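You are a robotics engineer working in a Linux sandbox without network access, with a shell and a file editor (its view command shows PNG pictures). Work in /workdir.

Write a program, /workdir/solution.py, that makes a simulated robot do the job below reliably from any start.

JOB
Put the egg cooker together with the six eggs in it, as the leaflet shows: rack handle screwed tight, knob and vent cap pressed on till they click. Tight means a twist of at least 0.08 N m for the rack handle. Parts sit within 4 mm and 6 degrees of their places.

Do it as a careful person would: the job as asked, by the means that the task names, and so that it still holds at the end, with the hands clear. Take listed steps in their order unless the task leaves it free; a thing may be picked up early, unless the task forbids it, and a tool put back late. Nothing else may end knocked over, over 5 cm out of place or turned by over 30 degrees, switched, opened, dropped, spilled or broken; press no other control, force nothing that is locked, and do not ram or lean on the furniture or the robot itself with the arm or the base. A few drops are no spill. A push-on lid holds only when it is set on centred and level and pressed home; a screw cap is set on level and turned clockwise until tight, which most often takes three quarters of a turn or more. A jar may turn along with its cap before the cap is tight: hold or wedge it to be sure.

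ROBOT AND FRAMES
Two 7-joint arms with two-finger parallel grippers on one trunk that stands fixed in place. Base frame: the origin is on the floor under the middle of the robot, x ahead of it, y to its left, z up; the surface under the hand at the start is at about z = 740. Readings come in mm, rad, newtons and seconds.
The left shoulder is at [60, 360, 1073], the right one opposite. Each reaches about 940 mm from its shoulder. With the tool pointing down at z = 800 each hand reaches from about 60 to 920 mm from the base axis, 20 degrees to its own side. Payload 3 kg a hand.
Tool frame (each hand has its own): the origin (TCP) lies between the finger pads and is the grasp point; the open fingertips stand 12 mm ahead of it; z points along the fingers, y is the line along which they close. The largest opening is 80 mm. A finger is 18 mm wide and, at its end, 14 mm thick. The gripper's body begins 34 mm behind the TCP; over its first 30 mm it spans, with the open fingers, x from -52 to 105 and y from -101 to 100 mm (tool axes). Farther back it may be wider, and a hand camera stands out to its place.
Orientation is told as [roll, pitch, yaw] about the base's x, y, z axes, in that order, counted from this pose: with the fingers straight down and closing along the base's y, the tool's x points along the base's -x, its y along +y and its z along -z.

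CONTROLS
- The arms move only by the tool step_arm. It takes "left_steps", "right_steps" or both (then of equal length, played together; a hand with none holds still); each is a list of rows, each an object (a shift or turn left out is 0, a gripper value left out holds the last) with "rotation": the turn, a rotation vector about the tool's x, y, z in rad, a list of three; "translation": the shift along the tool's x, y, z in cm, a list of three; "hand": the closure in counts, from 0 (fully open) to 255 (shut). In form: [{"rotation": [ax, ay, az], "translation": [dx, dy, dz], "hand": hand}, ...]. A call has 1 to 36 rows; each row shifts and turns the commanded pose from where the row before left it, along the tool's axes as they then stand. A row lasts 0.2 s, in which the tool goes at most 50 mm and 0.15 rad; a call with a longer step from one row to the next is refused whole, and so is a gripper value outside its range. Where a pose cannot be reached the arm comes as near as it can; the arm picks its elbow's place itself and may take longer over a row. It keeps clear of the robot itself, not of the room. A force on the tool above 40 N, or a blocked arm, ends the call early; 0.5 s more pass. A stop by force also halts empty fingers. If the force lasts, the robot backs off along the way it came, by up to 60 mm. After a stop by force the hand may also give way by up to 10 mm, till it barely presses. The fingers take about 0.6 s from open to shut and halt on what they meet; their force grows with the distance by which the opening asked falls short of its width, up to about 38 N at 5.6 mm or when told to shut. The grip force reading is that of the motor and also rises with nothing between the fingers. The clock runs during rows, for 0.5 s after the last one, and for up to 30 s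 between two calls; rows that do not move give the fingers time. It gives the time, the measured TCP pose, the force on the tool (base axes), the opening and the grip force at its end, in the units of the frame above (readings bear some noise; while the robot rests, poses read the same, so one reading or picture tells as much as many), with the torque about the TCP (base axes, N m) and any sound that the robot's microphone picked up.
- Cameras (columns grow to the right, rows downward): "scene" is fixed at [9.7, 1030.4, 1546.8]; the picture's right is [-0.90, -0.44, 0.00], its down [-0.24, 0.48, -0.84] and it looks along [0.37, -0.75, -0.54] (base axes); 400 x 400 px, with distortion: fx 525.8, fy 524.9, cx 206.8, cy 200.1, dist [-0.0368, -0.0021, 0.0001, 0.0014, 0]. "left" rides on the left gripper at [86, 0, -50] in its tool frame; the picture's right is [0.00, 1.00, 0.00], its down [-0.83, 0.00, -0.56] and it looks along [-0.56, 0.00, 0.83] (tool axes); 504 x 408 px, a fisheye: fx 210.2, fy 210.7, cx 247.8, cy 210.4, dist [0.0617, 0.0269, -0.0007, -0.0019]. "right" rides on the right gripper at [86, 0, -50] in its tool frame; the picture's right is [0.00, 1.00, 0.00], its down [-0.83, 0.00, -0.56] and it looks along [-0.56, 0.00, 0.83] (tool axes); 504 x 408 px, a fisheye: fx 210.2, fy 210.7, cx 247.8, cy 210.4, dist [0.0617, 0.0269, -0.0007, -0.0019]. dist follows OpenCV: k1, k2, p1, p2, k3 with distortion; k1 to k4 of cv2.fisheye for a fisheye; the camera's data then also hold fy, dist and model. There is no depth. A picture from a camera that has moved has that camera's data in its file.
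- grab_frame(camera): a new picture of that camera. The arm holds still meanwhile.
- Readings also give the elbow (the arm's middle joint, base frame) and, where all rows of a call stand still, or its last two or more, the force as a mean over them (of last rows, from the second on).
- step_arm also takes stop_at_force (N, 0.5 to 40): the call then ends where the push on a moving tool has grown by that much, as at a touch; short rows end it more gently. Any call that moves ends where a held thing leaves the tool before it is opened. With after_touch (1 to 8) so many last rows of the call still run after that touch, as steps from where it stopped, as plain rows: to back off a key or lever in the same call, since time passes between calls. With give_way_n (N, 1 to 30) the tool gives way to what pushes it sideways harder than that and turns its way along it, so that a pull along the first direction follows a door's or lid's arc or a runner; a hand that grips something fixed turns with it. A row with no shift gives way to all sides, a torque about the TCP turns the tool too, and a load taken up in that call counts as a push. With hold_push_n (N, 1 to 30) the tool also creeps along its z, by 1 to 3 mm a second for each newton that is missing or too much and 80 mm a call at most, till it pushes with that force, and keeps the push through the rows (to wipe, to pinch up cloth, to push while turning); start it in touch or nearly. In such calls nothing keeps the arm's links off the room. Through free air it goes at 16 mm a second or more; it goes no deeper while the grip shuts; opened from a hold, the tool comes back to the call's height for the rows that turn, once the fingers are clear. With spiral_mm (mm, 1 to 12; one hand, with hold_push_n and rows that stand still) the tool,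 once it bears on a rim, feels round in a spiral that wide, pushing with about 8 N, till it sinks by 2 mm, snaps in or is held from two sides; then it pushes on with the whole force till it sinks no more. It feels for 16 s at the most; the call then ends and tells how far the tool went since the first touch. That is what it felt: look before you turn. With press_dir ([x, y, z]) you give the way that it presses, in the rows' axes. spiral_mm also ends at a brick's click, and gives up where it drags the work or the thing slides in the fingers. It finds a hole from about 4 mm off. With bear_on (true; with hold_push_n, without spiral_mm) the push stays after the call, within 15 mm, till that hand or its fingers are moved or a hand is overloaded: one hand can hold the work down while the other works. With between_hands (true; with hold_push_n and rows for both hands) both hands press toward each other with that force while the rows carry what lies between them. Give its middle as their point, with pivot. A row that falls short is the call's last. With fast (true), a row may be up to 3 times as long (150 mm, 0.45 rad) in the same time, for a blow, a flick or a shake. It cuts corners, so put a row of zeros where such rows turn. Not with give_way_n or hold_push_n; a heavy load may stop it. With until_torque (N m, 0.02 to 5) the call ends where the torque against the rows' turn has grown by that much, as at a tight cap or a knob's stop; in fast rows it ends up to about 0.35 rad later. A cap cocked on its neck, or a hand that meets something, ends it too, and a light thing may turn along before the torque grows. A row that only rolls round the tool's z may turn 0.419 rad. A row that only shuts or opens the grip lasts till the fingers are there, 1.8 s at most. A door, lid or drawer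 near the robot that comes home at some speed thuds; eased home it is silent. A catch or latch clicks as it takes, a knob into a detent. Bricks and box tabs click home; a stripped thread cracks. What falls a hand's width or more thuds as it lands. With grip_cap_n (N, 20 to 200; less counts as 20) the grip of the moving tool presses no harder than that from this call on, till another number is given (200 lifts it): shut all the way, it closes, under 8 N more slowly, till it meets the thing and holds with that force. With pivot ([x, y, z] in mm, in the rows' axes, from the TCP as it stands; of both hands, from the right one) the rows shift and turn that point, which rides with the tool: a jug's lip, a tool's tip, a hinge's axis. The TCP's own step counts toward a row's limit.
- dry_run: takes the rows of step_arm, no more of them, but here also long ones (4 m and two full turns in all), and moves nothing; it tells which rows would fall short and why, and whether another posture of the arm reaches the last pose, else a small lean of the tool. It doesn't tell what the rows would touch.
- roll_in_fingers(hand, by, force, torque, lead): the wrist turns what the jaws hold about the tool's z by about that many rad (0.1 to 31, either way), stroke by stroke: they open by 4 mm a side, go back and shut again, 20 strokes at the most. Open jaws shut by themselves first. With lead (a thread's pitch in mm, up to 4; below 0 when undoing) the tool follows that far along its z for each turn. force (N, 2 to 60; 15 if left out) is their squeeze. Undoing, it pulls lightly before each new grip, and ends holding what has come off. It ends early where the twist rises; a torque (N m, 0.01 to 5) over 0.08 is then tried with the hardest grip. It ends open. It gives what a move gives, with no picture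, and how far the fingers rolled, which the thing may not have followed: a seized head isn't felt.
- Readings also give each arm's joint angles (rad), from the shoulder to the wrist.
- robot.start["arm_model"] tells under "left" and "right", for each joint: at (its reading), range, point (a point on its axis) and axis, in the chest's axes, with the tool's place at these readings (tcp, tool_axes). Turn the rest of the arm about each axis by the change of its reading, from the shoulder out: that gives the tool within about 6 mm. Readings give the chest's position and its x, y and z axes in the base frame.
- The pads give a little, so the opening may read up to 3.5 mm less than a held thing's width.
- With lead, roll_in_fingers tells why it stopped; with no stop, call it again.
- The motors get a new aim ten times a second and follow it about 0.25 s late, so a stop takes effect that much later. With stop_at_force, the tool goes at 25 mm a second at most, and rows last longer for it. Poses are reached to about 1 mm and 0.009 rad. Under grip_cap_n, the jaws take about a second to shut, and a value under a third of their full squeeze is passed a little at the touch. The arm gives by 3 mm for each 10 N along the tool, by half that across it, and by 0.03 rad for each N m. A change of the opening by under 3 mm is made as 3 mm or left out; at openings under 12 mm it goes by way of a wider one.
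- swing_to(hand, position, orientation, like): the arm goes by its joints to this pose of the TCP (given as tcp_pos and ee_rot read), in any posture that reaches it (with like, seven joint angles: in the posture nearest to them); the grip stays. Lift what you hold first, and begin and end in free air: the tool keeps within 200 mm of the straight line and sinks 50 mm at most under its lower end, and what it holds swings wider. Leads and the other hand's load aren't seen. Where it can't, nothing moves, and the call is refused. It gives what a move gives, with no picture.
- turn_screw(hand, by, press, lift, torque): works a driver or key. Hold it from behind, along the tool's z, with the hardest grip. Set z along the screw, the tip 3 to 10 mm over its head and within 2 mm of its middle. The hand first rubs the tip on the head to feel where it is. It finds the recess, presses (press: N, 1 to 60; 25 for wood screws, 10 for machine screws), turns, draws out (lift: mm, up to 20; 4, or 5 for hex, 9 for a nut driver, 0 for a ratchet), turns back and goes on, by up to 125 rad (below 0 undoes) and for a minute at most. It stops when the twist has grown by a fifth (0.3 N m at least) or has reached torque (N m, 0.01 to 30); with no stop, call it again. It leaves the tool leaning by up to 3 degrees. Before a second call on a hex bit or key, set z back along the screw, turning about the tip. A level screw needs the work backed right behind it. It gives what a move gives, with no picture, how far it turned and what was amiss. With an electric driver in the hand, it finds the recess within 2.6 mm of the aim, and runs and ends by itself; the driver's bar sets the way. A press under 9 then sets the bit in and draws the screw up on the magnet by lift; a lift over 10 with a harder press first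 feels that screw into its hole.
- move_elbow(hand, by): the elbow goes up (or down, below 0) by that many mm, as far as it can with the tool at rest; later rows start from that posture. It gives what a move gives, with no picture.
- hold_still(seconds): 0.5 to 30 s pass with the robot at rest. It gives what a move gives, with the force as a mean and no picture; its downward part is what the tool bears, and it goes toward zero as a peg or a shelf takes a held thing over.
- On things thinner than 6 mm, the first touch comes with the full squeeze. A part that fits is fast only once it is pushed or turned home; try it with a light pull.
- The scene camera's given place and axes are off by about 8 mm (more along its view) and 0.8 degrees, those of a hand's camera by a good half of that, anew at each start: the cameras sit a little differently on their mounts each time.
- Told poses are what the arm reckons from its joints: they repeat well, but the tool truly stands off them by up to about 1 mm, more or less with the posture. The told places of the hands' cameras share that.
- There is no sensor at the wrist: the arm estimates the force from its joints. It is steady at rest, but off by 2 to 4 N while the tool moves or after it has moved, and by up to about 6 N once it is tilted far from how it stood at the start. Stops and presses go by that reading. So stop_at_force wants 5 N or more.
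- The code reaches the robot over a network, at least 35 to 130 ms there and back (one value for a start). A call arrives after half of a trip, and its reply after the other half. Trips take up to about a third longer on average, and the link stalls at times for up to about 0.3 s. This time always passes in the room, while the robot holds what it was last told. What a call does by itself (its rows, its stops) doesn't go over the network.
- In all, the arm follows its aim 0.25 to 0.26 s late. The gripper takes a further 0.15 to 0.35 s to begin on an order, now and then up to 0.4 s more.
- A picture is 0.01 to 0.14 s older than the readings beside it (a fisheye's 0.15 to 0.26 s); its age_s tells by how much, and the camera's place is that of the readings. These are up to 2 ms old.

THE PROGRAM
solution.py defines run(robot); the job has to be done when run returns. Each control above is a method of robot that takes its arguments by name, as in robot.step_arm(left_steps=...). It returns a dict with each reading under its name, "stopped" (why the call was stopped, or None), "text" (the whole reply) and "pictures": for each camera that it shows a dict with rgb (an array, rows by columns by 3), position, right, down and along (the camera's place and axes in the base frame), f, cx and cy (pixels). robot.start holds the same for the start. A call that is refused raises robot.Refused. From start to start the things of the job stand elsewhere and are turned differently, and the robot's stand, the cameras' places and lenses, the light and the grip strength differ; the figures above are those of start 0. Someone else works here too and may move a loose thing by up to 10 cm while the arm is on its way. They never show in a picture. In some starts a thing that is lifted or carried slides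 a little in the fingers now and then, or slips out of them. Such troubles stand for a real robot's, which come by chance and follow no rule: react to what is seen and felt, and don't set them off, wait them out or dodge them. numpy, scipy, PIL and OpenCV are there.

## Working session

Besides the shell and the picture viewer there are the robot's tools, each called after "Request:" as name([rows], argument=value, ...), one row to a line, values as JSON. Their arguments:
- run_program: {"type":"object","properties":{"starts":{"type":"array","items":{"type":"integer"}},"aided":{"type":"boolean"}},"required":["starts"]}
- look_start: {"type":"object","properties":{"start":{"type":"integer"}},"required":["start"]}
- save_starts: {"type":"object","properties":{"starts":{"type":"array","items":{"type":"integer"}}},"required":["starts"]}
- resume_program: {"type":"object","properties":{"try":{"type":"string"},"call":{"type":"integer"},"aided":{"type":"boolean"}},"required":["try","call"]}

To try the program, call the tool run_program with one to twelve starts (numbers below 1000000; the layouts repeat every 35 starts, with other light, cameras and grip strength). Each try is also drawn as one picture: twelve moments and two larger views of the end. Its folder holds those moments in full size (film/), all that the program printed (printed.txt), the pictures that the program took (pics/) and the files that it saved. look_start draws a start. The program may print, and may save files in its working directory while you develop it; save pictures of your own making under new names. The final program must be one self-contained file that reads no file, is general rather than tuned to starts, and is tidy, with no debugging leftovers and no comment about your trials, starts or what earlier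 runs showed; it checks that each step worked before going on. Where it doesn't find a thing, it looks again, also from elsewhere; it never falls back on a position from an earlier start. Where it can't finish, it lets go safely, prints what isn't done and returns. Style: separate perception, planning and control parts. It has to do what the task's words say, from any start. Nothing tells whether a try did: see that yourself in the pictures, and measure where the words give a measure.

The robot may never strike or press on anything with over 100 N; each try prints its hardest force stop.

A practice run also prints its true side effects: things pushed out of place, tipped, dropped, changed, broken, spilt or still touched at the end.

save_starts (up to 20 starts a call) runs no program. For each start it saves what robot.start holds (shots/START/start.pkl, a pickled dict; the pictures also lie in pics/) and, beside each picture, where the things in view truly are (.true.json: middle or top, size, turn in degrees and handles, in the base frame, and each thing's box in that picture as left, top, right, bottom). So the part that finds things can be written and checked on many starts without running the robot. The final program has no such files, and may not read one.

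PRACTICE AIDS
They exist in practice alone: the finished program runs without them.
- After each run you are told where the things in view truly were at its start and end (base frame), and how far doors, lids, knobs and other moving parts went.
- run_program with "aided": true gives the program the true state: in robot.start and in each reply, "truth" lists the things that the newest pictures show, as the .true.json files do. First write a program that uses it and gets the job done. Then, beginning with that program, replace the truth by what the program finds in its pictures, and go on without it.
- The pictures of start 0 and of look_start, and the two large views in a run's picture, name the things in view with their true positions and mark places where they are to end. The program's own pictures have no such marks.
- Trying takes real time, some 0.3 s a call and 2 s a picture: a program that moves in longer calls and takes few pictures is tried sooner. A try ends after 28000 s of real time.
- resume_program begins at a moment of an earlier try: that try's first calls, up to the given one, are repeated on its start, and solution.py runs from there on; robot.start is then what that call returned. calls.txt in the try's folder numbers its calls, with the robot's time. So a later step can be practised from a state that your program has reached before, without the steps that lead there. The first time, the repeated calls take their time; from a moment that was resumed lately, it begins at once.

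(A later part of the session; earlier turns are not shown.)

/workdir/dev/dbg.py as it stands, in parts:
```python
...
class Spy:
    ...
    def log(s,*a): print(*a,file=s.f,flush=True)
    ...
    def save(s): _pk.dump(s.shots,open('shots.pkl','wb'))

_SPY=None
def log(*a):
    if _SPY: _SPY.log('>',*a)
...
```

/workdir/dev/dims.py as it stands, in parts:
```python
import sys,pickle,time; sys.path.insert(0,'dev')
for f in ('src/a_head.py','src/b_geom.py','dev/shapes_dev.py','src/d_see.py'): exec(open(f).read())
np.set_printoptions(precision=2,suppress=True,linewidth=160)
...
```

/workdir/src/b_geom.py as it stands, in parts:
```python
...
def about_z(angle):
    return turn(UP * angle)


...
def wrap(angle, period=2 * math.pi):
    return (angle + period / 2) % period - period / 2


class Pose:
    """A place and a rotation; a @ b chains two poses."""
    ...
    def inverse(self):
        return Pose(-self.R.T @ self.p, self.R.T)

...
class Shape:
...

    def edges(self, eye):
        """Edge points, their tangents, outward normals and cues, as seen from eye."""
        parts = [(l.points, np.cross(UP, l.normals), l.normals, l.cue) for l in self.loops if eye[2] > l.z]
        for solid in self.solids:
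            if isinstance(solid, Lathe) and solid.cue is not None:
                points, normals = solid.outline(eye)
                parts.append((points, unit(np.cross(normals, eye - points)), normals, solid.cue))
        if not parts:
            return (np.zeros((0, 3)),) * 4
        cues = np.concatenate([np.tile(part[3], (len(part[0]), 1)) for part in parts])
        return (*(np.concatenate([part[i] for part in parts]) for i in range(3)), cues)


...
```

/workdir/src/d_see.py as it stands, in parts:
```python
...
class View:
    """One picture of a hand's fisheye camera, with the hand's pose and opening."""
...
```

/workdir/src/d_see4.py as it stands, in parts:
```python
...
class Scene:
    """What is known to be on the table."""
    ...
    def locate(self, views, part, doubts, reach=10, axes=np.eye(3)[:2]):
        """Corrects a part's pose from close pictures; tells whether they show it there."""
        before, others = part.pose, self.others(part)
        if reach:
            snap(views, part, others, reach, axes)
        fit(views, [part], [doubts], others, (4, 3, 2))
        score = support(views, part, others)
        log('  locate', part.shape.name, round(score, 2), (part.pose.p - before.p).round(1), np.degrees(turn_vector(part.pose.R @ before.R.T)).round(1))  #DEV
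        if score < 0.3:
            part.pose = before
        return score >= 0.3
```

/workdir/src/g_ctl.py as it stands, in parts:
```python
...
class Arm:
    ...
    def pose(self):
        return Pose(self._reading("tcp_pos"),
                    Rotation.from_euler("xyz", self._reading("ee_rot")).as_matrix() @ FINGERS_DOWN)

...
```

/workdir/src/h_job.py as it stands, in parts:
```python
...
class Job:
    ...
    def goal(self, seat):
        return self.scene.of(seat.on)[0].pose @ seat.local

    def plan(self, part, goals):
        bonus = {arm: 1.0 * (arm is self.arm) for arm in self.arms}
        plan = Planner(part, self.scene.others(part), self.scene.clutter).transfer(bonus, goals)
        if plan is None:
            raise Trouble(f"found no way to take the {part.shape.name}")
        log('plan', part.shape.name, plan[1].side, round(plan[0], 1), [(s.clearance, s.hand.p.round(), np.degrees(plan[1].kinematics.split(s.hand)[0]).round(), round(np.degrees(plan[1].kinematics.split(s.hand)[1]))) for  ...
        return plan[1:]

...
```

```bash
cd /workdir; cat src/h_job.py dev/dbg.py dev/lib.py dev/sh.py dev/mk.sh dev/t.py dev/t3.py
```

```text
# =============================================================================
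# The job
# =============================================================================

CAMERA = np.array([86.0, 0.0, -50.0])  # in the tool's axes

# Where the left hand's camera surveys the table from: x, y, height, yaw and pitch in degrees.
SURVEY = [(360, 340, 340, 0, 15), (660, 340, 385, -70, 15), (630, 120, 385, -10, 8),
          (520, 230, 385, -150, 10), (360, 70, 340, 40, 15)]


def camera_at(place, yaw, pitch):
    """The hand's pose that puts its camera at the place."""
    R = hand_turn(yaw, pitch)
    return Pose(np.asarray(place, float) - R @ CAMERA, R)


class Seat:
    """Where a part belongs: on which other part, and at which point of it."""

    def __init__(self, shape, on, point, entry, press=0):
        self.shape, self.on, self.local = shape, on, Pose(point)
        self.entry = entry  # height over the seat at which the part meets the rim or the pin
        self.press = press  # force that makes it click home
        self.part = None


def leaflet_steps():
    return [Seat(KNOB, BASE, (*SHAFT, 29), 10, press=24), Seat(BEAKER, BASE, (*WELL, 14), 14),
            Seat(RACK, BASE, (0, 0, 40.5), 16), Seat(HANDLE, RACK, (0, 0, 41), 10),
            *(Seat(EGG, RACK, (*hole, 5.5), 8) for hole in EGG_HOLES), Seat(TIER, BASE, (0, 0, 47.6), 9),
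            *(Seat(CUP, TIER, (*hole, 75), 13) for hole in CUP_HOLES), Seat(LID, TIER, (0, 0, 88), 8),
            Seat(CAP, LID, (0, 0, 70.3), 7, press=24)]


class Job:
    def __init__(self, robot):
        self.arms = [Arm(robot, "left"), Arm(robot, "right")]
        self.scene = Scene()
        self.seats = leaflet_steps()
        self.held = self.in_hand = None

    # -- getting about

    def travel(self, pose, opening=None):
        """Takes the working hand, with what it holds, over everything to the pose."""
        arm = self.arm
        skins = [hand_skin(arm.opening), hand_skin(opening or arm.opening), WRIST_SKIN]
        if self.held:
            skins.append(self.in_hand.to_world(self.held.shape.skin))
        terrain = Terrain(self.scene.others(self.held))
        up, over = route(arm.kinematics, arm.pose, pose, np.concatenate(skins), terrain)
        arm.hop(up, over, pose, 36 if self.held else 48, opening)

    def use(self, arm):
        """Makes the arm the working one; the other gets out of the way."""
        for other in self.arms:
            if other is not arm and other.miss(other.rest) > 20:
                self.arm = other
                self.travel(other.rest)
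        self.arm = arm

    def look(self):
        if self.held:
            self.held.pose = self.arm.pose @ self.in_hand
        return self.arm.look()

    # -- finding things

    def survey(self):
        views = []
        for arm in self.arms:
            self.use(arm)
            sign = arm.kinematics.sign
            for x, y, height, yaw, pitch in SURVEY:
                self.travel(camera_at((x, sign * y, TABLE + height), math.radians(sign * yaw), math.radians(pitch)), 80)
                views.append(self.look())
        scene = self.scene
        scene.calibrate(views)
        scene.add_leaflet(views)
        for hint in scene.complete(views):
            views += self.look_closer(hint)
        scene.complete(views)
        fit(views, scene.parts, [on_table(part.shape, 2) for part in scene.parts], spans=(2, 2), calibrate=True)
        cells = np.dstack(np.mgrid[:Terrain.SIZE[0]:2, :Terrain.SIZE[1]:2]) * Terrain.CELL + Terrain.CORNER
        scene.table, scene.clutter = (np.kron(cell, np.ones((2, 2), bool)) for cell in map_table(views, scene.parts, cells))

    def look_closer(self, place, height=230):
        """Two pictures of a place from above, from different sides."""
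        self.use(min(self.arms, key=lambda arm: abs(np.linalg.norm((place - arm.kinematics.shoulder)[:2]) - 450)))
        kinematics, views = self.arm.kinematics, []
        terrain = Terrain(self.scene.parts)
        for side in (-0.7, 0.7):
            yaw = kinematics.bearing(place) + side
            for back in range(40, 300, 30):
                pose = camera_at(place * (1, 1, 0) + UP * (TABLE + height) - about_z(yaw)[:, 0] * back, yaw, 0.1)
                pose = pose.raised(max(0, 25 + terrain.lack(pose.to_world(hand_skin(80)))))
                if kinematics.reach(pose) is not None:
                    self.travel(pose, 80)
                    views.append(self.look())
                    break
        return views

    # -- taking and setting down

    def goal(self, seat):
        return self.scene.of(seat.on)[0].pose @ seat.local

    def plan(self, part, goals):
        bonus = {arm: 1.0 * (arm is self.arm) for arm in self.arms}
        plan = Planner(part, self.scene.others(part), self.scene.clutter).transfer(bonus, goals)
        if plan is None:
            raise Trouble(f"found no way to take the {part.shape.name}")
        log('plan', part.shape.name, plan[1].side, round(plan[0], 1), [(s.clearance, s.hand.p.round(), np.degrees(plan[1].kinematics.split(s.hand)[0]).round(), round(np.degrees(plan[1].kinematics.split(s.hand)[1]))) for s in plan[2:]])  #DEV
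        return plan[1:]

    def take(self, part, pick):
        arm, grip = self.arm, GRIPS[part.shape]
        grasp = pick.part_pose.inverse() @ pick.hand
        self.travel(pick.hand.raised(max(45, TABLE + 85 - pick.hand.p[2])), grip.wide)
        if not self.scene.locate([self.look()], part, on_table(part.shape, 3)):
            raise Trouble(f"the {part.shape.name} isn't where it was")
        hand = part.pose @ grasp
        arm.move(hand.raised(40))
        if not arm.feel_to(hand, 5, 8):
            raise Trouble(f"the hand met something on its way to the {part.shape.name}")
        arm.set_opening(0, grip_cap_n=grip.force)
        if abs(arm.opening - grip.width + 1) > 3.5:
            raise Trouble(f"the fingers missed the {part.shape.name}")
        self.held, self.in_hand = part, arm.pose.inverse() @ part.pose
        self.in_hand.p[1] -= self.in_hand.to_world(UP * grip.heights[0])[1]

    def measure_over(self, seat):
        """Looks at the held part and at the part that it goes on."""
        arm, part = self.arm, self.held
        views = [self.look()]
        axes = arm.pose.R
        self.scene.locate(views, part, doubt((1.5, 0.4, 1.5), (0.01, 0.05, 0.03), axes), 0)
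        self.in_hand = arm.pose.inverse() @ part.pose
        self.scene.locate(views, self.scene.of(seat.on)[0], doubt((1.5, 1.5, 0.5), (0, 0, 0.01)), 0)

    def insert(self, seat, place):
        arm, part = self.arm, self.held
        spin = self.goal(seat).inverse() @ place.part_pose
        spin = Pose(R=spin.R)
        self.travel(place.hand.raised(seat.entry + 25))
        self.measure_over(seat)
        hand = self.goal(seat) @ spin @ self.in_hand.inverse()
        arm.move(hand.raised(seat.entry + 5), 10)
        arm.settle(hand.raised(seat.entry + 5))
        arm.move(hand.raised(-5), 1.5, stop_at_force=5)
        log('  touch', (arm.pose.p - hand.p).round(1))  #DEV
        if seat.press:
            heard = arm.press(seat.press, 3)
            log('  pressed', heard, (arm.pose.p - hand.p).round(1), arm.reply['text'][-300:])  #DEV
        elif seat.shape is HANDLE:
            self.look()
            arm.press(8, 3)
            log('  pressed', (arm.pose.p - hand.p).round(1), arm.reply['text'][-300:])  #DEV

    def let_go(self):
        arm, part = self.arm, self.held
        part.pose = arm.pose @ self.in_hand
        arm.set_opening(GRIPS[part.shape].loose)
        self.held = None
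        arm.move(arm.pose.raised(20), 5)
        arm.move(arm.pose.raised(25))
        self.scene.locate([self.look()], part, doubt(1.5, 0.04 if not part.shape.symmetry else 0.02), 0)

    def screw(self, seat):
        arm, part = self.arm, seat.part
        yaw = arm.kinematics.bearing(part.pose.p) - arm.kinematics.sign * math.pi / 4
        hand = Pose(part.pose.to_world(UP * 39), hand_turn(yaw))
        self.travel(hand.raised(40), 40)
        self.scene.locate([self.look()], part, doubt(1.5, 0.04), 0)
        hand = Pose(part.pose.to_world(UP * 39), hand_turn(yaw))
        arm.feel_to(hand, 5, 8)
        for _ in range(3):
            arm.call("roll_in_fingers", hand=arm.side, by=12, force=15, torque=0.15, lead=2)
            log('  roll', arm.reply['text'])  #DEV
            self.look()
            if arm.reply["stopped"]:
                break
        arm.move(arm.pose.raised(40))
        part.pose = self.goal(seat)
        self.scene.locate([self.look()], part, doubt((1, 1, 4), 0.02), 0)

    def run(self):
        self.survey()
        for seat in self.seats:
            taken = [s.part for s in self.seats]
            part = next(p for p in self.scene.of(seat.shape) if p not in taken)
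            goal = self.goal(seat).raised(8 if seat.shape is HANDLE else 0)
            arm, pick, place = self.plan(part, [goal])
            self.use(arm)
            self.take(part, pick)
            self.insert(seat, place)
            self.let_go()
            seat.part = part
            rel = self.goal(seat).inverse() @ part.pose  #DEV
            log('SEATED', seat.shape.name, rel.p.round(1), round(np.degrees(rel.tilt), 1), 'q3', self.arm.joints[2])  #DEV
            if seat.shape is HANDLE:
                self.screw(seat)
        self.travel(self.arm.rest)


def run(robot):
    Job(robot).run()

import pickle as _pk, time as _tm
class Spy:
    """Logs each call and keeps each picture."""
    def __init__(s,robot):
        s._r=robot; s.start=robot.start; s.Refused=robot.Refused; s.f=open('log.txt','w'); s.n=0; s.shots=[]; s.last=dict(robot.start); s.tag=''
    def log(s,*a): print(*a,file=s.f,flush=True)
    def __getattr__(s,name):
        def f(**k):
            s.n+=1
            try: r=getattr(s._r,name)(**k)
            except Exception as e:
                s.log('#%d'%s.n,name,'EXC',e); raise
            if name=='grab_frame':
                c=k['camera']; p=dict(r['pictures'][c]); p.update(cam=c,tag=s.tag,call=s.n,truth=r.get('truth'),t=s.last['time_s'])
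                if c!='scene': p.update(tcp=s.last[c+'_tcp_pos'],ee=s.last[c+'_ee_rot'],width=s.last[c+'_width'],joints=s.last[c+'_joint angles'])
                s.shots.append(p); s.log('#%d'%s.n,'shot',len(s.shots)-1,c,s.tag)
            elif name=='dry_run': s.log('#%d'%s.n,'dry',r['text'])
            else:
                s.last=r; h=k.get('hand') or ('left' if 'left_steps' in k else 'right' if 'right_steps' in k else getattr(s,'h','left')); s.h=h
                o={a:b for a,b in k.items() if not a.endswith('_steps') and a!='hand'}
                ex=[(a,b) for a,b in r.items() if a not in ('text','truth','pictures','stopped','time_s','arm_model') and not a.startswith(('left_','right_','chest')) and 'joints allow' not in a and not a.startswith('stopped in')]
                s.log('#%d'%s.n,name[:4],h[0],len(k.get(h+'_steps',[])),o or '','t%.1f'%r['time_s'],r[h+'_tcp_pos'],[round(float(np.degrees(a)),1) for a in r[h+'_ee_rot']],'F',r[h+'_ft_force'],'w',r[h+'_width'],'g',r[h+'_gripper_force'],(r['stopped'] or '').replace('; the commanded pose now lies on the row\'s line, as far along as the tool got','').replace('the force on the tool changed by as much as was asked','touch'),ex or '')
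            return r
        return f
    def save(s): _pk.dump(s.shots,open('shots.pkl','wb'))

_SPY=None
def log(*a):
    if _SPY: _SPY.log('>',*a)
_run=run
def run(robot):
    global _SPY
    np.set_printoptions(precision=2,suppress=True,linewidth=200,legacy='1.25')
    _SPY=Spy(robot)
    try: _run(_SPY)
    except Exception:
        import traceback; _SPY.log(traceback.format_exc()); print(traceback.format_exc()[-300:])
    finally: _SPY.save()
import glob,pickle,sys,time,os
for f in sorted(glob.glob('/workdir/src/[a-h]*_*.py')): exec(compile(open(f).read(),f,'exec'))
np.set_printoptions(precision=2,suppress=True,linewidth=170)
log=lambda *a:None
SURV={int(d.split('start')[1]):d for d in glob.glob('/workdir/runs/009_*')+glob.glob('/workdir/runs/010_*')}
def load(d):
    sh=pickle.load(open(d+'/shots.pkl','rb')); M={'left':Mount(),'right':Mount()}
    V=[View(p,Pose(p['tcp'],Rotation.from_euler('xyz',p['ee']).as_matrix()@FINGERS_DOWN),p['width'],M[p['cam']]) for p in sh]
    T={}
    for p in sh:
        for t in p.get('truth') or []: T[(t['name'],tuple(t['centre']))]=t
    return V,M,list(T.values()),sh
def sheet(ims,cols,out='/workdir/v/a.png'):
    ims=[np.clip(i,0,255).astype(np.uint8) for i in ims]
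    ims=[np.dstack([i]*3) if i.ndim==2 else i for i in ims]
    while len(ims)%cols: ims.append(ims[0]*0)
    cv2.imwrite(out,np.vstack([np.hstack(ims[i:i+cols]) for i in range(0,len(ims),cols)])[...,::-1])
def resting(shape,tilt):
    R=turn([0,tilt,0]); pts=(shape.skin-shape.middle)@R.T
    return Pose(-R@shape.middle-UP*pts[:,2].min(),R)
def true_parts(T):
    P=[]
    for t in T:
        n=t['name']; x,y,z=t['centre']; yaw=np.radians(t['yaw']+90)
        S={'egg cooker base':BASE,'egg rack':RACK,'upper tier':TIER,'cooker lid':LID,'poaching cup':CUP,'water beaker':BEAKER,'fresh egg':EGG,'rack handle':HANDLE}.get(n)
        if S is None or t['tilt']>5: continue
        p=Pose.flat(x,y,t['foot_top_z'][0],yaw)
        if S is BASE: p=p@Pose([32.5,0,0])
        P.append(Part(S,p))
    return P
SH={s.name:s for s in (BASE,RACK,TIER,LID,CUP,KNOB,CAP,BEAKER,EGG,HANDLE,LEAFLET)}
def calibrated(s):
    V,M,T,sh=load(SURV[s]); ps,ms,vs=pickle.load(open('/workdir/dev/cal.pkl','rb'))[s]
    for c in M: M[c].error=ms[c].copy()
    for v,e in zip(V,vs): v.error=e.copy()
    learn_table_tint(V[:5]); learn_table_tint(V[5:])
    return V,M,T,sh,[Part(SH[n],Pose(p,R)) for n,p,R in ps]
class A: 
    def __init__(s,side,st): s.side=side; s.kinematics=Kinematics(side,st)
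def world(s):
    V,M,T,sh,P=calibrated(s); st=pickle.load(open(f'/workdir/shots/{s}/start.pkl','rb')); arms={A('left',st):0,A('right',st):0}
    f='/workdir/dev/clut%d.pkl'%s
    if not os.path.exists(f):
        cells=np.dstack(np.mgrid[0:800:2,0:1000:2])*1.5+Terrain.CORNER; pickle.dump(map_table(V,P,cells),open(f,'wb'))
    bare,cl=(np.kron(m,np.ones((2,2),bool)) for m in pickle.load(open(f,'rb')))
    by=lambda S:[p for p in P if p.shape is S]; B=by(BASE)[0].pose
    steps=[(by(KNOB)[0],[*SHAFT,29]),(by(BEAKER)[0],[*WELL,14]),(by(RACK)[0],[0,0,40]),(by(HANDLE)[0],[0,0,90])]
    steps+=[(e,[*h,45.5]) for e,h in zip(by(EGG),EGG_HOLES)]+[(by(TIER)[0],[0,0,47.6])]+[(c,[*h,122.6]) for c,h in zip(by(CUP),CUP_HOLES)]+[(by(LID)[0],[0,0,135.6]),(by(CAP)[0],[0,0,206])]
    return P,bare,cl,arms,[(p,B@Pose(g)) for p,g in steps]
lean=lambda st:np.degrees(np.arccos(-st.hand.axis[2]))
def brief(r): return 'NONE' if r is None else '%s c%.0f/%.0f l%.0f/%.0f'%(r[1].side[0],r[2].clearance,r[3].clearance,lean(r[2]),lean(r[3]))
import sys; sys.path.insert(0,'/workdir/dev')
from cam import *
# sh.py run scale cols idx-range [crop]
run,s,cols=sys.argv[1],float(sys.argv[2]),int(sys.argv[3])
C=shots(run); idx=eval('['+sys.argv[4]+']'); idx=[j for i in idx for j in (i if isinstance(i,range) else [i])]
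cr=list(map(int,sys.argv[5].split(','))) if len(sys.argv)>5 else [0,0,504,408]
ims=[]
for i in idx:
    c=C[i]; im=np.zeros((408,504,3),np.uint8); im[:c.rgb.shape[0],:c.rgb.shape[1]]=c.rgb
    im=cv2.resize(im[cr[1]:cr[3],cr[0]:cr[2]].copy(),None,fx=s,fy=s,interpolation=cv2.INTER_CUBIC if s>1 else cv2.INTER_AREA); cv2.putText(im,'%d %s'%(i,c.p['tag']),(5,16),0,.5,(255,255,0),1); ims.append(im)
while len(ims)%cols: ims.append(ims[0]*0)
save('/workdir/v/a.png',np.vstack([np.hstack(ims[i:i+cols]) for i in range(0,len(ims),cols)]))
print(len(C))
#!/bin/bash
# mk.sh extra files -> solution.py
cd /workdir; cat src/[a-h]_*.py "$@" > solution.py; python3 -c "import ast;ast.parse(open('solution.py').read())"
exec(open('/workdir/dev/lib.py').read())
res={}; import collections; D=collections.defaultdict(list)
for s in sorted(SURV)[int(sys.argv[1])::2]:
    V,M,T,sh=load(SURV[s]); t=time.time()
    learn_table_tint(V[:5]); learn_table_tint(V[5:])
    top=TopView(V,(200,-560),(1100,520),5,1.0); P=[]
    for S,n in ((RACK,1),(BASE,1),(TIER,1),(LID,1),(CUP,4)): P+=[Part(S,p) for p in top.places(S,0,n,P)]
    fit(V,P,[on_table(p.shape,8) for p in P],spans=(10,8,6,4,3,2),calibrate=True); o=[]
    top=TopView(V,(P[1].pose.p[0]+150,-560),(1250,520),5,1.0)
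    c=search(top,LEAFLET,P); P.append(c[0][1]); o.append('leaf %.2f %s %d'%(c[0][0],c[0][1].pose.to_world([153,0,0]).round()[:2],np.degrees(c[0][1].pose.yaw)))
    top=TopView(V,(200,-560),(1000,520),2.5,1.0)
    for S,n in ((BEAKER,1),(HANDLE,1),(KNOB,1),(CAP,1),(EGG,6)):
        c=search(top,S,P,n); P+=[p for _,p in c[:n]]
        o.append(S.name[-4:]+' '+' '.join('%.2f%s'%(su,'L' if p.pose.tilt>.1 else '') for su,p in c[max(0,n-2):n+1]))
    fit(V,P,[on_table(p.shape,2) for p in P],spans=(2,2),calibrate=True)
    err=[(t_['name'][-4:],round(float(min(np.linalg.norm(p.middle[:2]-t_['centre'][:2]) for p in P)),1)) for t_ in T if 'base' not in t_['name']]
    print(s,'%.0fs'%(time.time()-t),' | '.join(o),[e for e in err if e[1]>3],flush=True)
    for p in P: D[p.shape.name].append(colour_of([v for v in V if unit(v.camera.p-p.middle)[2]>(.6 if p.shape is not LEAFLET else .3)],p,P))
    res[s]=([(p.shape.name,p.pose.p,p.pose.R) for p in P],{c:m.error for c,m in M.items()},[v.error for v in V])
pickle.dump(res,open('/tmp/res%s.pkl'%sys.argv[1],'wb'))
if sys.argv[1]=='1' and len(sys.argv)>2:
  for k,v in D.items(): print(k,np.percentile(v,[0,50,100],axis=0).T.ravel())
exec(open('/workdir/dev/lib.py').read())
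for s in [0,3,4,6,7,8,9,13,14,19][int(sys.argv[1])::2]:
    P,bare,cl,arms,steps=world(s)
    for p,goal in steps:
        oth=[q for q in P if q is not p]; r=Planner(p,oth,cl).transfer(arms,[goal])
        if r is None or r[2].clearance<2:
            o=[]
            for q in oth:
                if np.linalg.norm(q.middle-p.middle)<130+q.shape.reach and q.shape is not BASE and q.pose.p[2]<770 or q.shape is LEAFLET:
                    r2=Planner(p,[k for k in oth if k is not q],cl).transfer(arms,[goal])
                    if r2 and r2[2].clearance>2: o.append('-%s %s'%(q.shape.name[-5:],brief(r2)))
            o.append('noclutter '+brief(Planner(p,oth,None).transfer(arms,[goal])))
            o.append('onlybase '+brief(Planner(p,[q for q in oth if q.shape is BASE or q.pose.p[2]>750 and q.shape is not LEAFLET],cl).transfer(arms,[goal])))
            print(s,p.shape.name,p.middle.round(),'ax',p.pose.axis,'rel',steps[2][1].to_local(p.middle)[:2].round(),brief(r),o,flush=True)
        p.pose=goal if p.shape is not HANDLE else goal.raised(-9)
```

```bash
cd /workdir; grep -n -A32 'plan rack handle' runs/011_start12/log.txt | cut -c1-330 | tail -5; echo; awk '/plan rack handle/{f=1} f' runs/011_start12/log.txt | cut -c1-420 | head -90
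```

```text
131-#81 step l 4  t163.2 [530.0, 41.4, 903.3] [0.2, -0.2, -79.2] F [0.2, -1.2, -0.1] w 39.6 g 0.0  
132-#82 shot 23 left 
133->   locate rack handle 0.15 [ 0.2 -1.  -0. ] [-2.8 -0.1 -0. ]
134-#83 step l 9 {'stop_at_force': 8} t165.7 [530.3, 41.1, 863.5] [-0.2, 0.1, -79.2] F [-1.0, 0.4, -0.5] w 39.6 g 0.1  
135-#84 roll l 0 {'by': 12, 'force': 15, 'torque': 0.15, 'lead': 2} t207.3 [528.8, 42.7, 861.4] [-0.4, -0.6, 133.4] F [-0.6, -0.7, -1.7] w 42.2 g 0.0  [('fingers rolled', 12.008), ('strokes', 5)]

> plan rack handle left 20.7 [(18.0, array([407., -95., 777.]), array([0., 0., 0.]), -50), (18.0, array([530.,  42., 867.]), array([-0., -0.,  0.]), -50)]
#65 step l 13  t141.6 [406.5, -95.4, 826.2] [-0.1, 0.3, -49.9] F [-1.6, 1.0, 0.5] w 38.6 g 0.0  
#66 shot 19 left 
>   locate rack handle 0.35 [1.8 1.  0. ] [ 0.  0. -0.]
#67 step l 2  t142.8 [408.9, -94.4, 816.8] [-0.1, 0.3, -50.3] F [-0.5, 0.4, 0.2] w 38.6 g 0.0  
#68 step l 9 {'stop_at_force': 8} t145.2 [409.4, -93.9, 776.7] [0.1, -0.3, -50.3] F [-0.9, 1.0, -1.1] w 38.6 g 0.1  
#69 step l 1 {'grip_cap_n': 200} t146.3 [409.4, -93.9, 776.9] [0.1, -0.4, -50.3] F [-0.7, 1.2, 0.0] w 26.7 g 24.8  
#70 step l 14  t149.9 [528.9, 42.0, 901.4] [0.1, 0.0, -49.5] F [-1.6, -0.4, 0.0] w 26.7 g 25.3  
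#71 shot 20 left 
>   locate rack handle 0.14 [ 0.1  0.7 -0.2] [-0.1 -0.1  0. ]
>   locate rack 0.6 [-0.6 -0.7  0.2] [-0.   0.  -0.1]
#72 step l 8  t152.3 [529.4, 39.8, 874.5] [0.1, -0.6, -100.1] F [0.4, 1.0, -1.0] w 26.7 g 25.3  
#73 step l 2  t153.3 [529.1, 40.9, 874.3] [0.1, -0.6, -100.1] F [-1.1, 0.9, -1.5] w 26.7 g 25.1  
#74 step l 15 {'stop_at_force': 5} t155.1 [529.2, 40.9, 868.2] [0.1, -0.6, -100.6] F [-0.5, 0.7, -0.9] w 26.7 g 25.1 stopped in row 6 (left hand): touch 
>   touch [-0.1  0.1  9. ]
#75 shot 21 left 
#76 step l 6 {'hold_push_n': 8, 'press_dir': [0.009999833334166661, -0.0019998986675669305, 0.9999480005173309], 'spiral_mm': 3} t157.6 [529.9, 40.9, 861.4] [0.3, -0.4, -100.6] F [-0.7, 0.4, -0.6] w 26.7 g 24.8 stopped in row 6 (left hand): it sank and bears again, or is held from two sides; the commanded pose is now the measured one [('the left tool went since the first touch', [0.0, 0.4, -6.6])]
>   pressed [0.6 0.1 2.2] f: [3.142, -3.84]
the left tool went since the first touch: [0.0, 0.4, -6.6]
chest position: [0.0, 0.0, 1072.8]
chest axes: [[1.0, 0.0, 0.0], [0.0, 1.0, 0.0], [0.0, 0.0, 1.0]]
stopped in row 6 (left hand): it sank and bears again, or is held from two sides; the commanded pose is now the measured one
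#77 step l 1  t158.8 [529.9, 40.9, 861.4] [0.3, -0.4, -100.6] F [-0.3, 0.3, -0.6] w 33.7 g 0.0  
#78 step l 5  t160.4 [529.8, 41.3, 881.0] [0.3, -0.4, -100.6] F [-0.5, 1.6, -1.3] w 33.7 g 0.0  
#79 step l 3  t161.6 [529.8, 41.0, 906.2] [0.3, -0.4, -100.6] F [-0.9, 0.3, 0.5] w 33.7 g 0.1  
#80 shot 22 left 
>   locate rack handle 0.18 [0.3 2.6 0.4] [ 3.2 -0.2  0. ]
> SEATED rack handle [-0.6 -0.2  2.2] 0.1 q3 0.546
#81 step l 4  t163.2 [530.0, 41.4, 903.3] [0.2, -0.2, -79.2] F [0.2, -1.2, -0.1] w 39.6 g 0.0  
#82 shot 23 left 
>   locate rack handle 0.15 [ 0.2 -1.  -0. ] [-2.8 -0.1 -0. ]
#83 step l 9 {'stop_at_force': 8} t165.7 [530.3, 41.1, 863.5] [-0.2, 0.1, -79.2] F [-1.0, 0.4, -0.5] w 39.6 g 0.1  
#84 roll l 0 {'by': 12, 'force': 15, 'torque': 0.15, 'lead': 2} t207.3 [528.8, 42.7, 861.4] [-0.4, -0.6, 133.4] F [-0.6, -0.7, -1.7] w 42.2 g 0.0  [('fingers rolled', 12.008), ('strokes', 5)]
>   roll time_s: 207.3
left_tcp_pos: [528.8, 42.7, 861.4]
left_ee_rot: [-0.007, -0.01, 2.328]
left_ft_force: [-0.6, -0.7, -1.7]
left_mean force: [-0.47, -0.81, -1.2]
left_moment: [0.27, -0.06, -0.01]
left_width: 42.2
left_gripper_force: 0.0
left_joint angles: [-0.25, 0.567, 0.853, 2.121, -0.658, 0.747, -2.918]
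left_elbow: [284.0, 353.0, 1309.7]
right_tcp_pos: [400.6, -520.1, 1079.6]
right_ee_rot: [0.002, -0.001, -0.002]
right_ft_force: [0.5, 1.1, 2.2]
right_mean force: [0.6, 1.06, 2.19]
right_moment: [-0.1, -0.1, -0.05]
right_width: 79.9
right_gripper_force: 0.0
right_joint angles: [-0.271, -0.546, -0.155, 2.578, -0.087, 1.105, -0.363]
right_elbow: [-34.9, -346.8, 1385.1]
chest position: [0.0, 0.0, 1072.8]
chest axes: [[1.0, 0.0, 0.0], [0.0, 1.0, 0.0], [0.0, 0.0, 1.0]]
fingers rolled: 12.008
strokes: 5
#85 shot 24 left 
#86 roll l 0 {'by': 12, 'force': 15, 'torque': 0.15, 'lead': 2} t252.1 [528.6, 41.1, 860.2] [-0.6, 0.8, -92.3] F [0.6, 1.5, 0.6] w 42.6 g 0.1 the twist at the wrist rose to the torque asked for [('fingers rolled', 6.999), ('strokes', 5)]
>   roll time_s: 252.1
left_tcp_pos: [528.6, 41.1, 860.2]
left_ee_rot: [-0.011, 0.014, -1.611]
left_ft_force: [0.6, 1.5, 0.6]
left_mean force: [0.63, 1.5, 0.41]
left_moment: [-0.08, 0.21, -0.03]
left_width: 42.6
left_gripper_force: 0.1
left_joint angles: [0.157, 0.422, 0.438, 2.14, -0.302, 0.656, -0.805]
left_elbow: [250.2, 295.0, 1331.0]
right_tcp_pos: [400.6, -520.1, 1079.6]
right_ee_rot: [0.002, -0.001, -0.002]
right_ft_force: [1.8, -1.0, 0.8]
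right_mean force: [1.8, -1.02, 0.88]
right_moment: [0.06, 0.0, 0.04]
right_width: 79.9
right_gripper_force: 0.1
right_joint angles: [-0.271, -0.546, -0.155, 2.578, -0.087, 1.105, -0.363]
right_elbow: [-34.9, -346.8, 1385.1]
chest position: [0.0, 0.0, 1072.8]
chest axes: [[1.0, 0.0, 0.0], [0.0, 1.0, 0.0], [0.0, 0.0, 1.0]]
fingers rolled: 6.999
strokes: 5
stopped: the twist at the wrist rose to the torque asked for
#87 shot 25 left 
#88 step l 3  t253.4 [528.5, 41.3, 900.4] [-0.7, 0.8, -92.3] F [-1.6, 0.5, -0.2] w 42.6 g 0.1  
#89 shot 26 left 
>   locate rack handle 0.13 [-0.3 -0.3  0.6] [ 0.2  0.1 -0. ]
> plan egg left 12.8 [(4.5, array([ 414., -168.,  776.]), array([8., 6., 0.]), -55), (6.0, array([493.,  41., 820.]), array([  3., -10.,   0.]), -160)]
#90 step l 11  t256.6 [414.4, -168.3, 824.4] [0.0, 9.9, -54.7] F [-0.1, -0.1, -0.7] w 53.5 g 0.1  
#91 shot 27 left 
>   locate egg 0.02 [-0.8  4.1  3.9] [ 0.  0. -0.]
```

```bash
cd /workdir; python3 dev/sh.py runs/011_start12 0.8 4 "range(10,30)"
```

```text
Traceback (most recent call last):
  File "/workdir/dev/sh.py", line 9, in <module>
    c=C[i]; im=np.zeros((408,504,3),np.uint8); im[:c.rgb.shape[0],:c.rgb.shape[1]]=c.rgb
      ~^^^
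IndexError: list index out of range
```

```bash
cd /workdir; python3 dev/sh.py runs/011_start12 0.8 4 "range(12,28)"
```

```text
28
```

View /workdir/v/a.png

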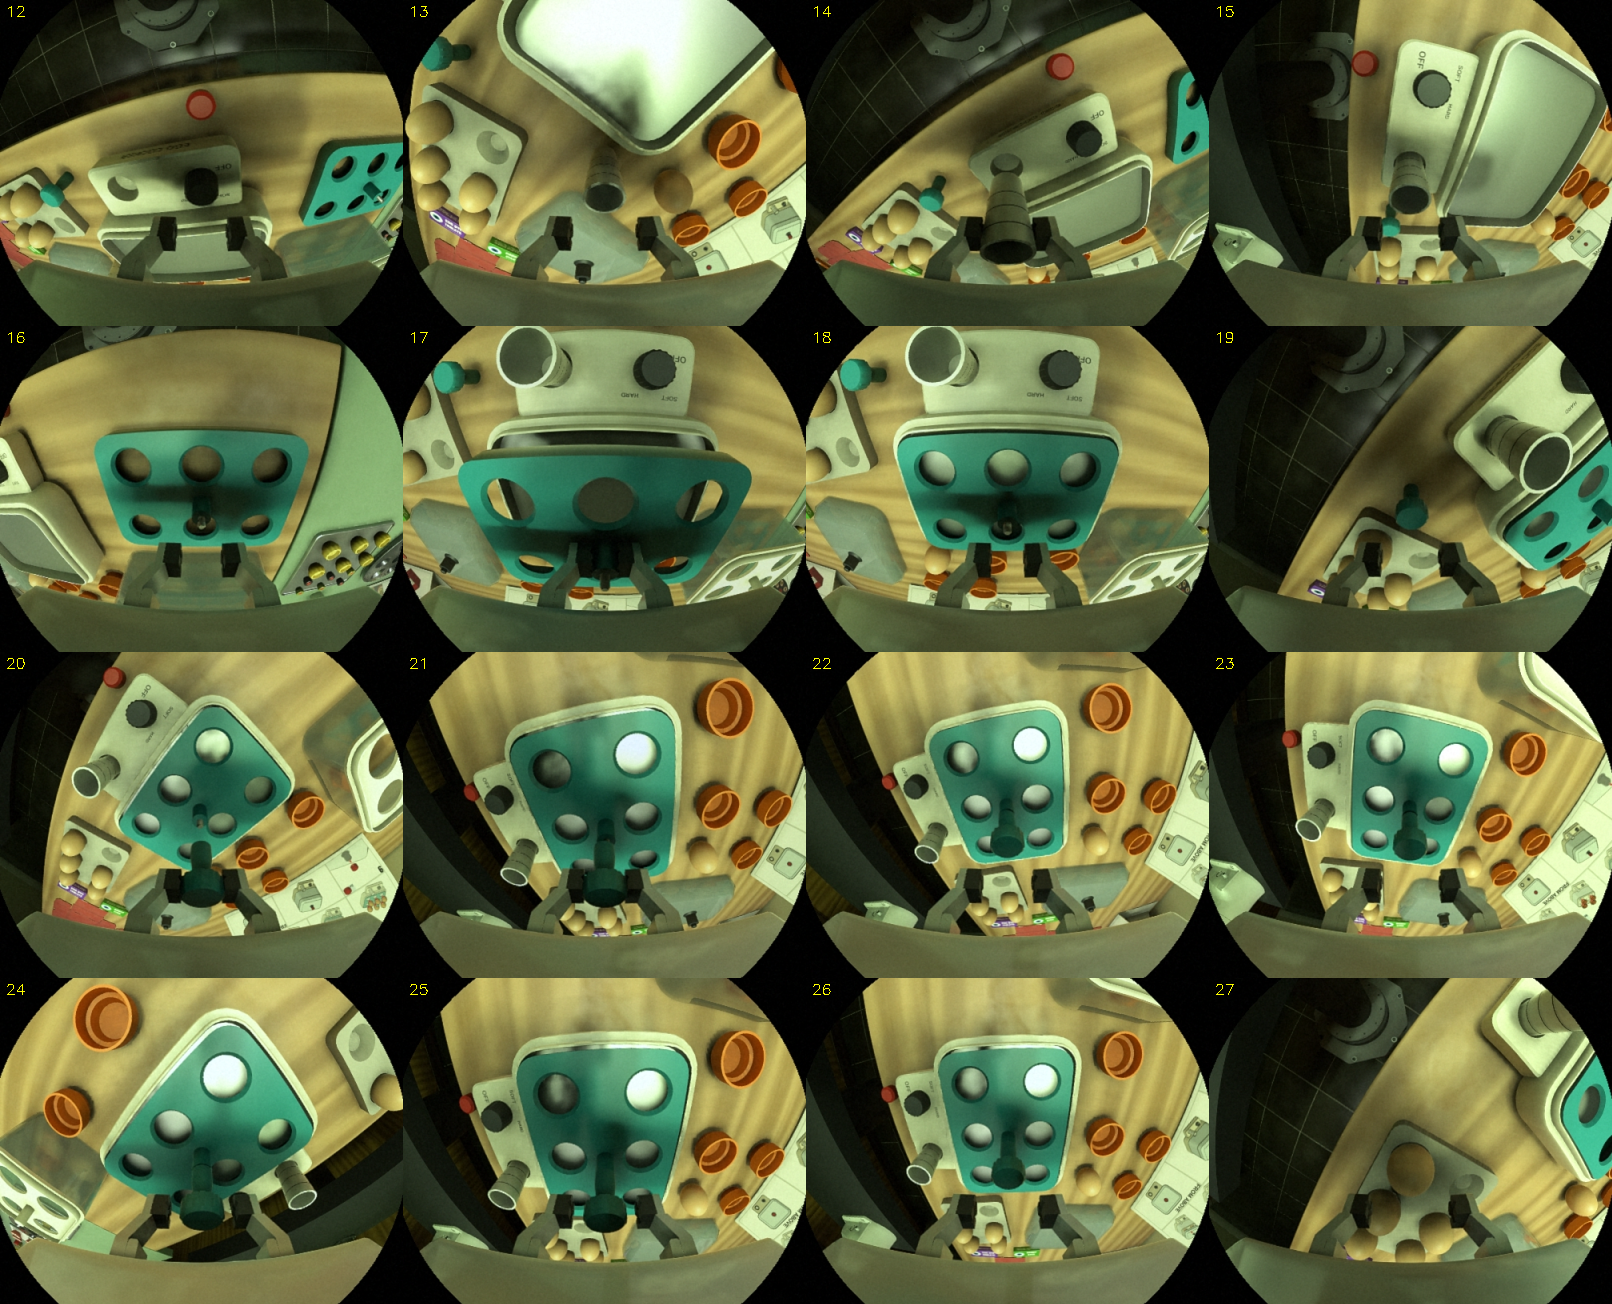

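```bash
cd /workdir; python3 dev/sh.py runs/011_start5 0.8 4 "5,6,7,9,10,11,12,13,14,15,16"; ls runs/011_start5; cat runs/011_start5/printed.txt | head; grep -c . runs/011_start5/log.txt; awk '/plan water/{f=1} f' runs/011_start5/log.txt | cut -c1-200 | head -30
```

```text
17
calls.txt
film
film.png
log.txt
pics
printed.txt
shots.pkl
solution.py
 1414, in run
    Job(robot).run()
    ~~~~~~~~~~~~~~^^
  File "solution.py", line 1402, in run
    self.take(part, pick)
    ~~~~~~~~~^^^^^^^^^^^^
  File "solution.py", line 1328, in take
    raise Trouble(f"the {part.shape.name} isn't where it was")
<run_path>.Trouble: the rack isn't where it was

103
> plan water beaker right 19.6 [(18.0, array([ 569., -223.,  796.]), array([0., 0., 0.]), 20), (9.0, array([ 465., -100.,  812.]), array([0., 0., 0.]), 50)]
#40 step r 13  t92.5 [569.5, -223.1, 840.9] [0.2, 0.1, 19.8] F [0.0, -0.2, 1.8] w 43.6 g 0.1  
#41 shot 13 right 
>   locate water beaker 0.33 [0.8 1.7 0. ] [0.  0.  5.2]
#42 step r 2  t93.6 [569.9, -221.7, 836.7] [-0.1, -0.1, 25.2] F [-1.6, -0.1, -0.2] w 43.6 g 0.1  
#43 step r 10 {'stop_at_force': 8} t96.2 [570.2, -221.7, 795.7] [-0.1, -0.1, 25.2] F [1.7, 1.2, 0.7] w 43.6 g 0.1  
#44 step r 1 {'grip_cap_n': 20} t97.6 [570.3, -221.9, 795.7] [-0.3, 0.1, 24.8] F [2.4, -0.3, 1.5] w 32.8 g 18.9  
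#45 step r 14  t101.2 [464.0, -99.5, 851.0] [0.2, 0.0, 49.9] F [-1.1, -1.3, 1.0] w 32.8 g 18.8  
#46 shot 14 right 
>   locate water beaker 0.67 [-1.7 -0.7  2.9] [ 0.6 -0.2  0. ]
>   locate base 0.53 [ 0.1  0.3 -0.3] [ 0.  0. -0.]
#47 step r 4  t102.7 [467.3, -97.6, 827.3] [-0.4, 0.5, 69.5] F [-0.7, 0.5, -1.2] w 32.8 g 19.0  
#48 step r 2  t103.7 [466.4, -96.8, 827.5] [-0.8, 1.0, 70.0] F [-0.3, 0.9, -1.4] w 32.8 g 19.0  
#49 step r 2  t104.7 [465.9, -98.1, 826.3] [-0.4, 0.5, 69.5] F [0.4, -0.7, -0.3] w 32.8 g 18.9  
#50 step r 2  t105.7 [467.6, -97.0, 827.7] [-0.9, 0.9, 69.5] F [0.1, 0.1, -1.2] w 32.8 g 19.1  
#51 step r 18 {'stop_at_force': 5} t109.2 [466.1, -97.0, 809.7] [-0.4, 1.0, 69.6] F [-0.9, -0.6, -0.3] w 32.4 g 18.5 stopped in row 15 (right hand): touch 
>   touch [-0.4  0.4  1.6]
#52 step r 1  t110.8 [466.1, -97.0, 809.7] [-0.4, 0.4, 69.6] F [-1.0, 0.3, 0.6] w 38.4 g 0.1  
#53 step r 5  t112.4 [466.0, -96.9, 829.7] [-0.4, 0.4, 69.6] F [1.9, 0.2, -0.6] w 38.4 g 0.1  
#54 step r 3  t113.5 [466.0, -96.7, 855.1] [-0.4, 0.4, 69.6] F [0.3, -1.4, 0.7] w 38.4 g 0.1  
#55 shot 15 right 
>   locate water beaker 0.53 [ 0.4 -1.1 -0.7] [-1.1 -0.1 -0. ]
> SEATED water beaker [-0.2 -0.9  1. ] 1.2 q3 0.616
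> plan rack right 19.8 [(18.0, array([491., 195., 774.]), array([0., 0., 0.]), 31), (18.0, array([580., -59., 816.]), array([0., 0., 0.]), 30)]
#56 step r 12  t116.9 [489.5, 195.4, 822.8] [-0.1, 0.5, 31.8] F [0.6, -1.4, 0.4] w 26.4 g 0.0  
#57 step r 2  t117.9 [490.4, 194.9, 825.1] [-0.2, -0.2, 31.3] F [-0.5, -1.3, 0.8] w 26.4 g 0.0  
#58 shot 16 right 
>   locate rack 0.25 [-1.4  0.3  0. ] [0.  0.  0.1]
Traceback (most recent call last):
  File "solution.py", line 1450, in run
```

View /workdir/v/a.png

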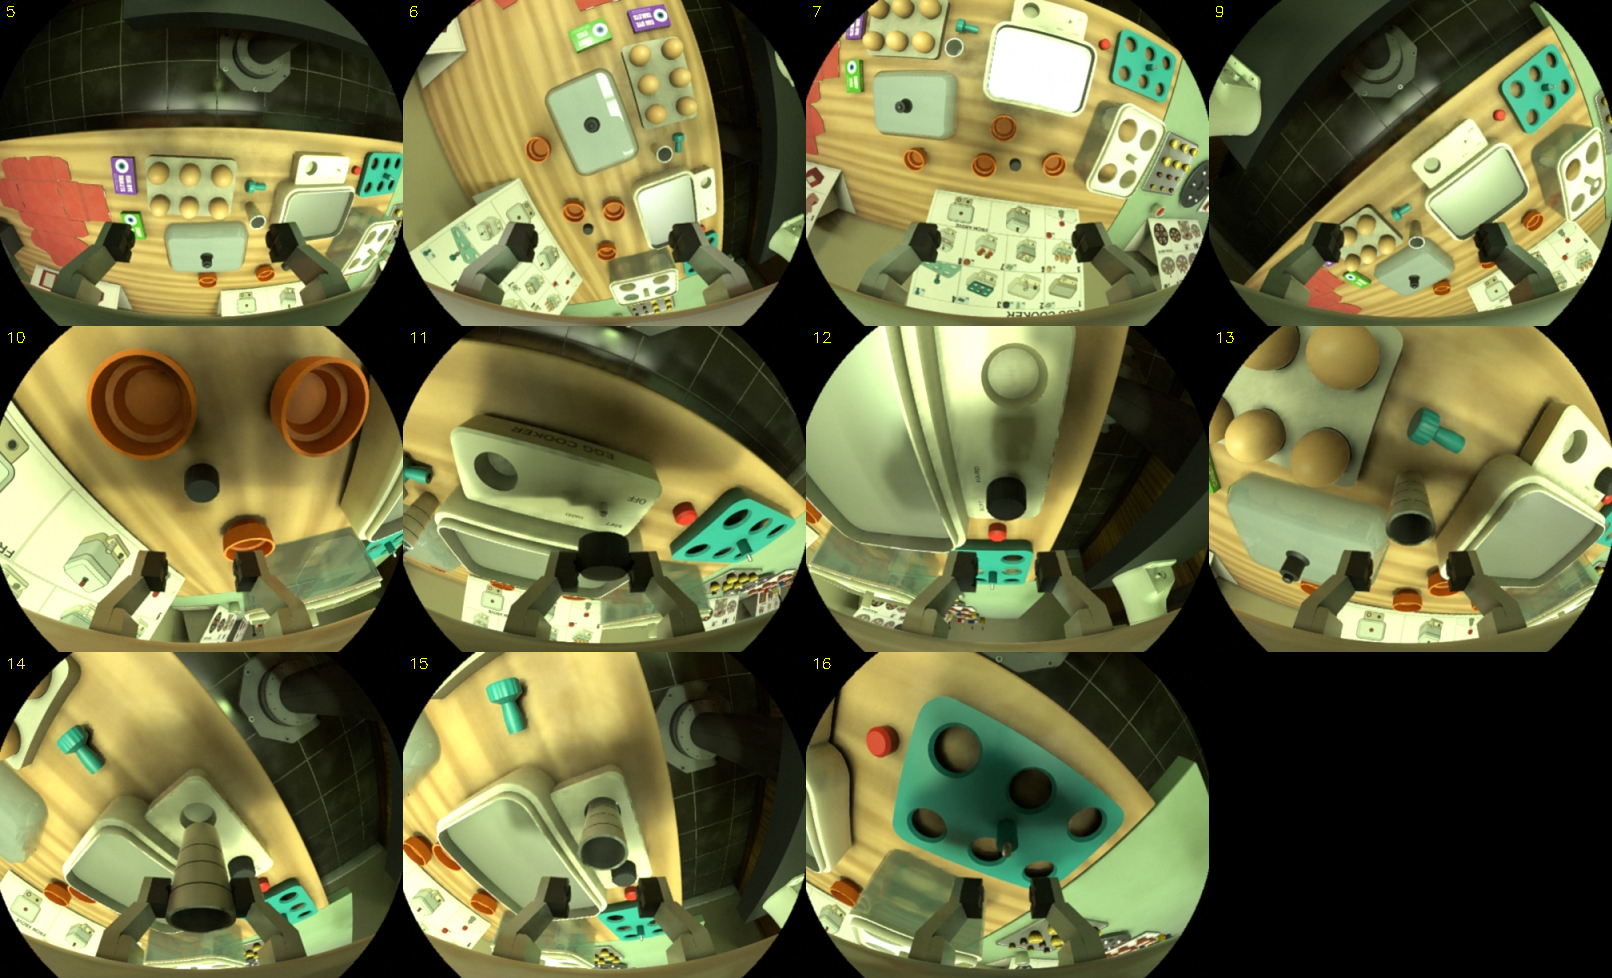

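```bash
cd /workdir; python3 - <<'E'
import re
p='src/h_job.py'; s=open(p).read()
s=s.replace("""        spin = self.goal(seat).inverse() @ place.part_pose
        spin = Pose(R=spin.R)
""","")
s=s.replace("hand = self.goal(seat) @ spin @ self.in_hand.inverse()","hand = part.shape.alike_near(self.goal(seat), part.pose) @ self.in_hand.inverse()")
s=s.replace("lead=2","lead=1").replace("by=12","by=25")
s=s.replace("""            arm, pick, place = self.plan(part, [goal])
""","""            try:
                arm, pick, place = self.plan(part, [goal])
            except Trouble as t:
                log(t); seat.part = part; continue
""")
open(p,'w').write(s)
p='src/b_geom.py'; s=open(p).read()
s=s.replace('''    def edges(self, eye):
        """Edge points''','''    def alike_near(self, goal, pose):
        """The goal, turned about its axis as near to the pose as leaves the shape looking the same."""
        yaw = (goal.inverse() @ pose).yaw
        return goal @ Pose(R=about_z(yaw - wrap(yaw, self.symmetry) if self.symmetry else yaw))

    def edges(self, eye):
        """Edge points''')
open(p,'w').write(s)
p='src/d_see4.py'; s=open(p).read()
s=s.replace("score < 0.3:","score < 0.0:").replace("score >= 0.3","score >= 0.0")
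open(p,'w').write(s)
p='dev/dbg.py'; s=open(p).read()
s=s.replace("_SPY=None\n","""_SPY=None; _LOCS=[]
_vi=View.__init__
def _vinit(s,*a):
    _vi(s,*a); s.idx=len(_SPY.shots)-1
View.__init__=_vinit
_loc=Scene.locate
def _locate(s,views,part,*a,**k):
    _LOCS.append(dict(views=[(v.idx,v.mount.error.copy(),v.mount.table_tint.copy()) for v in views],parts=[(p.shape.name,p.pose.p,p.pose.R) for p in s.parts],i=s.parts.index(part),a=a,k=k))
    return _loc(s,views,part,*a,**k)
Scene.locate=_locate
""")
s=s.replace("finally: _SPY.save()","finally: _SPY.save(); _pk.dump(_LOCS,open('locs.pkl','wb'))")
open(p,'w').write(s)
E
sed -i "s/log('  roll', arm.reply\['text'\])/log('  roll', arm.reply['stopped'])/; s/, arm.reply\['text'\]\[-300:\])/)/" src/h_job.py; dev/mk.sh dev/dbg.py
```

```text
(no output)
```

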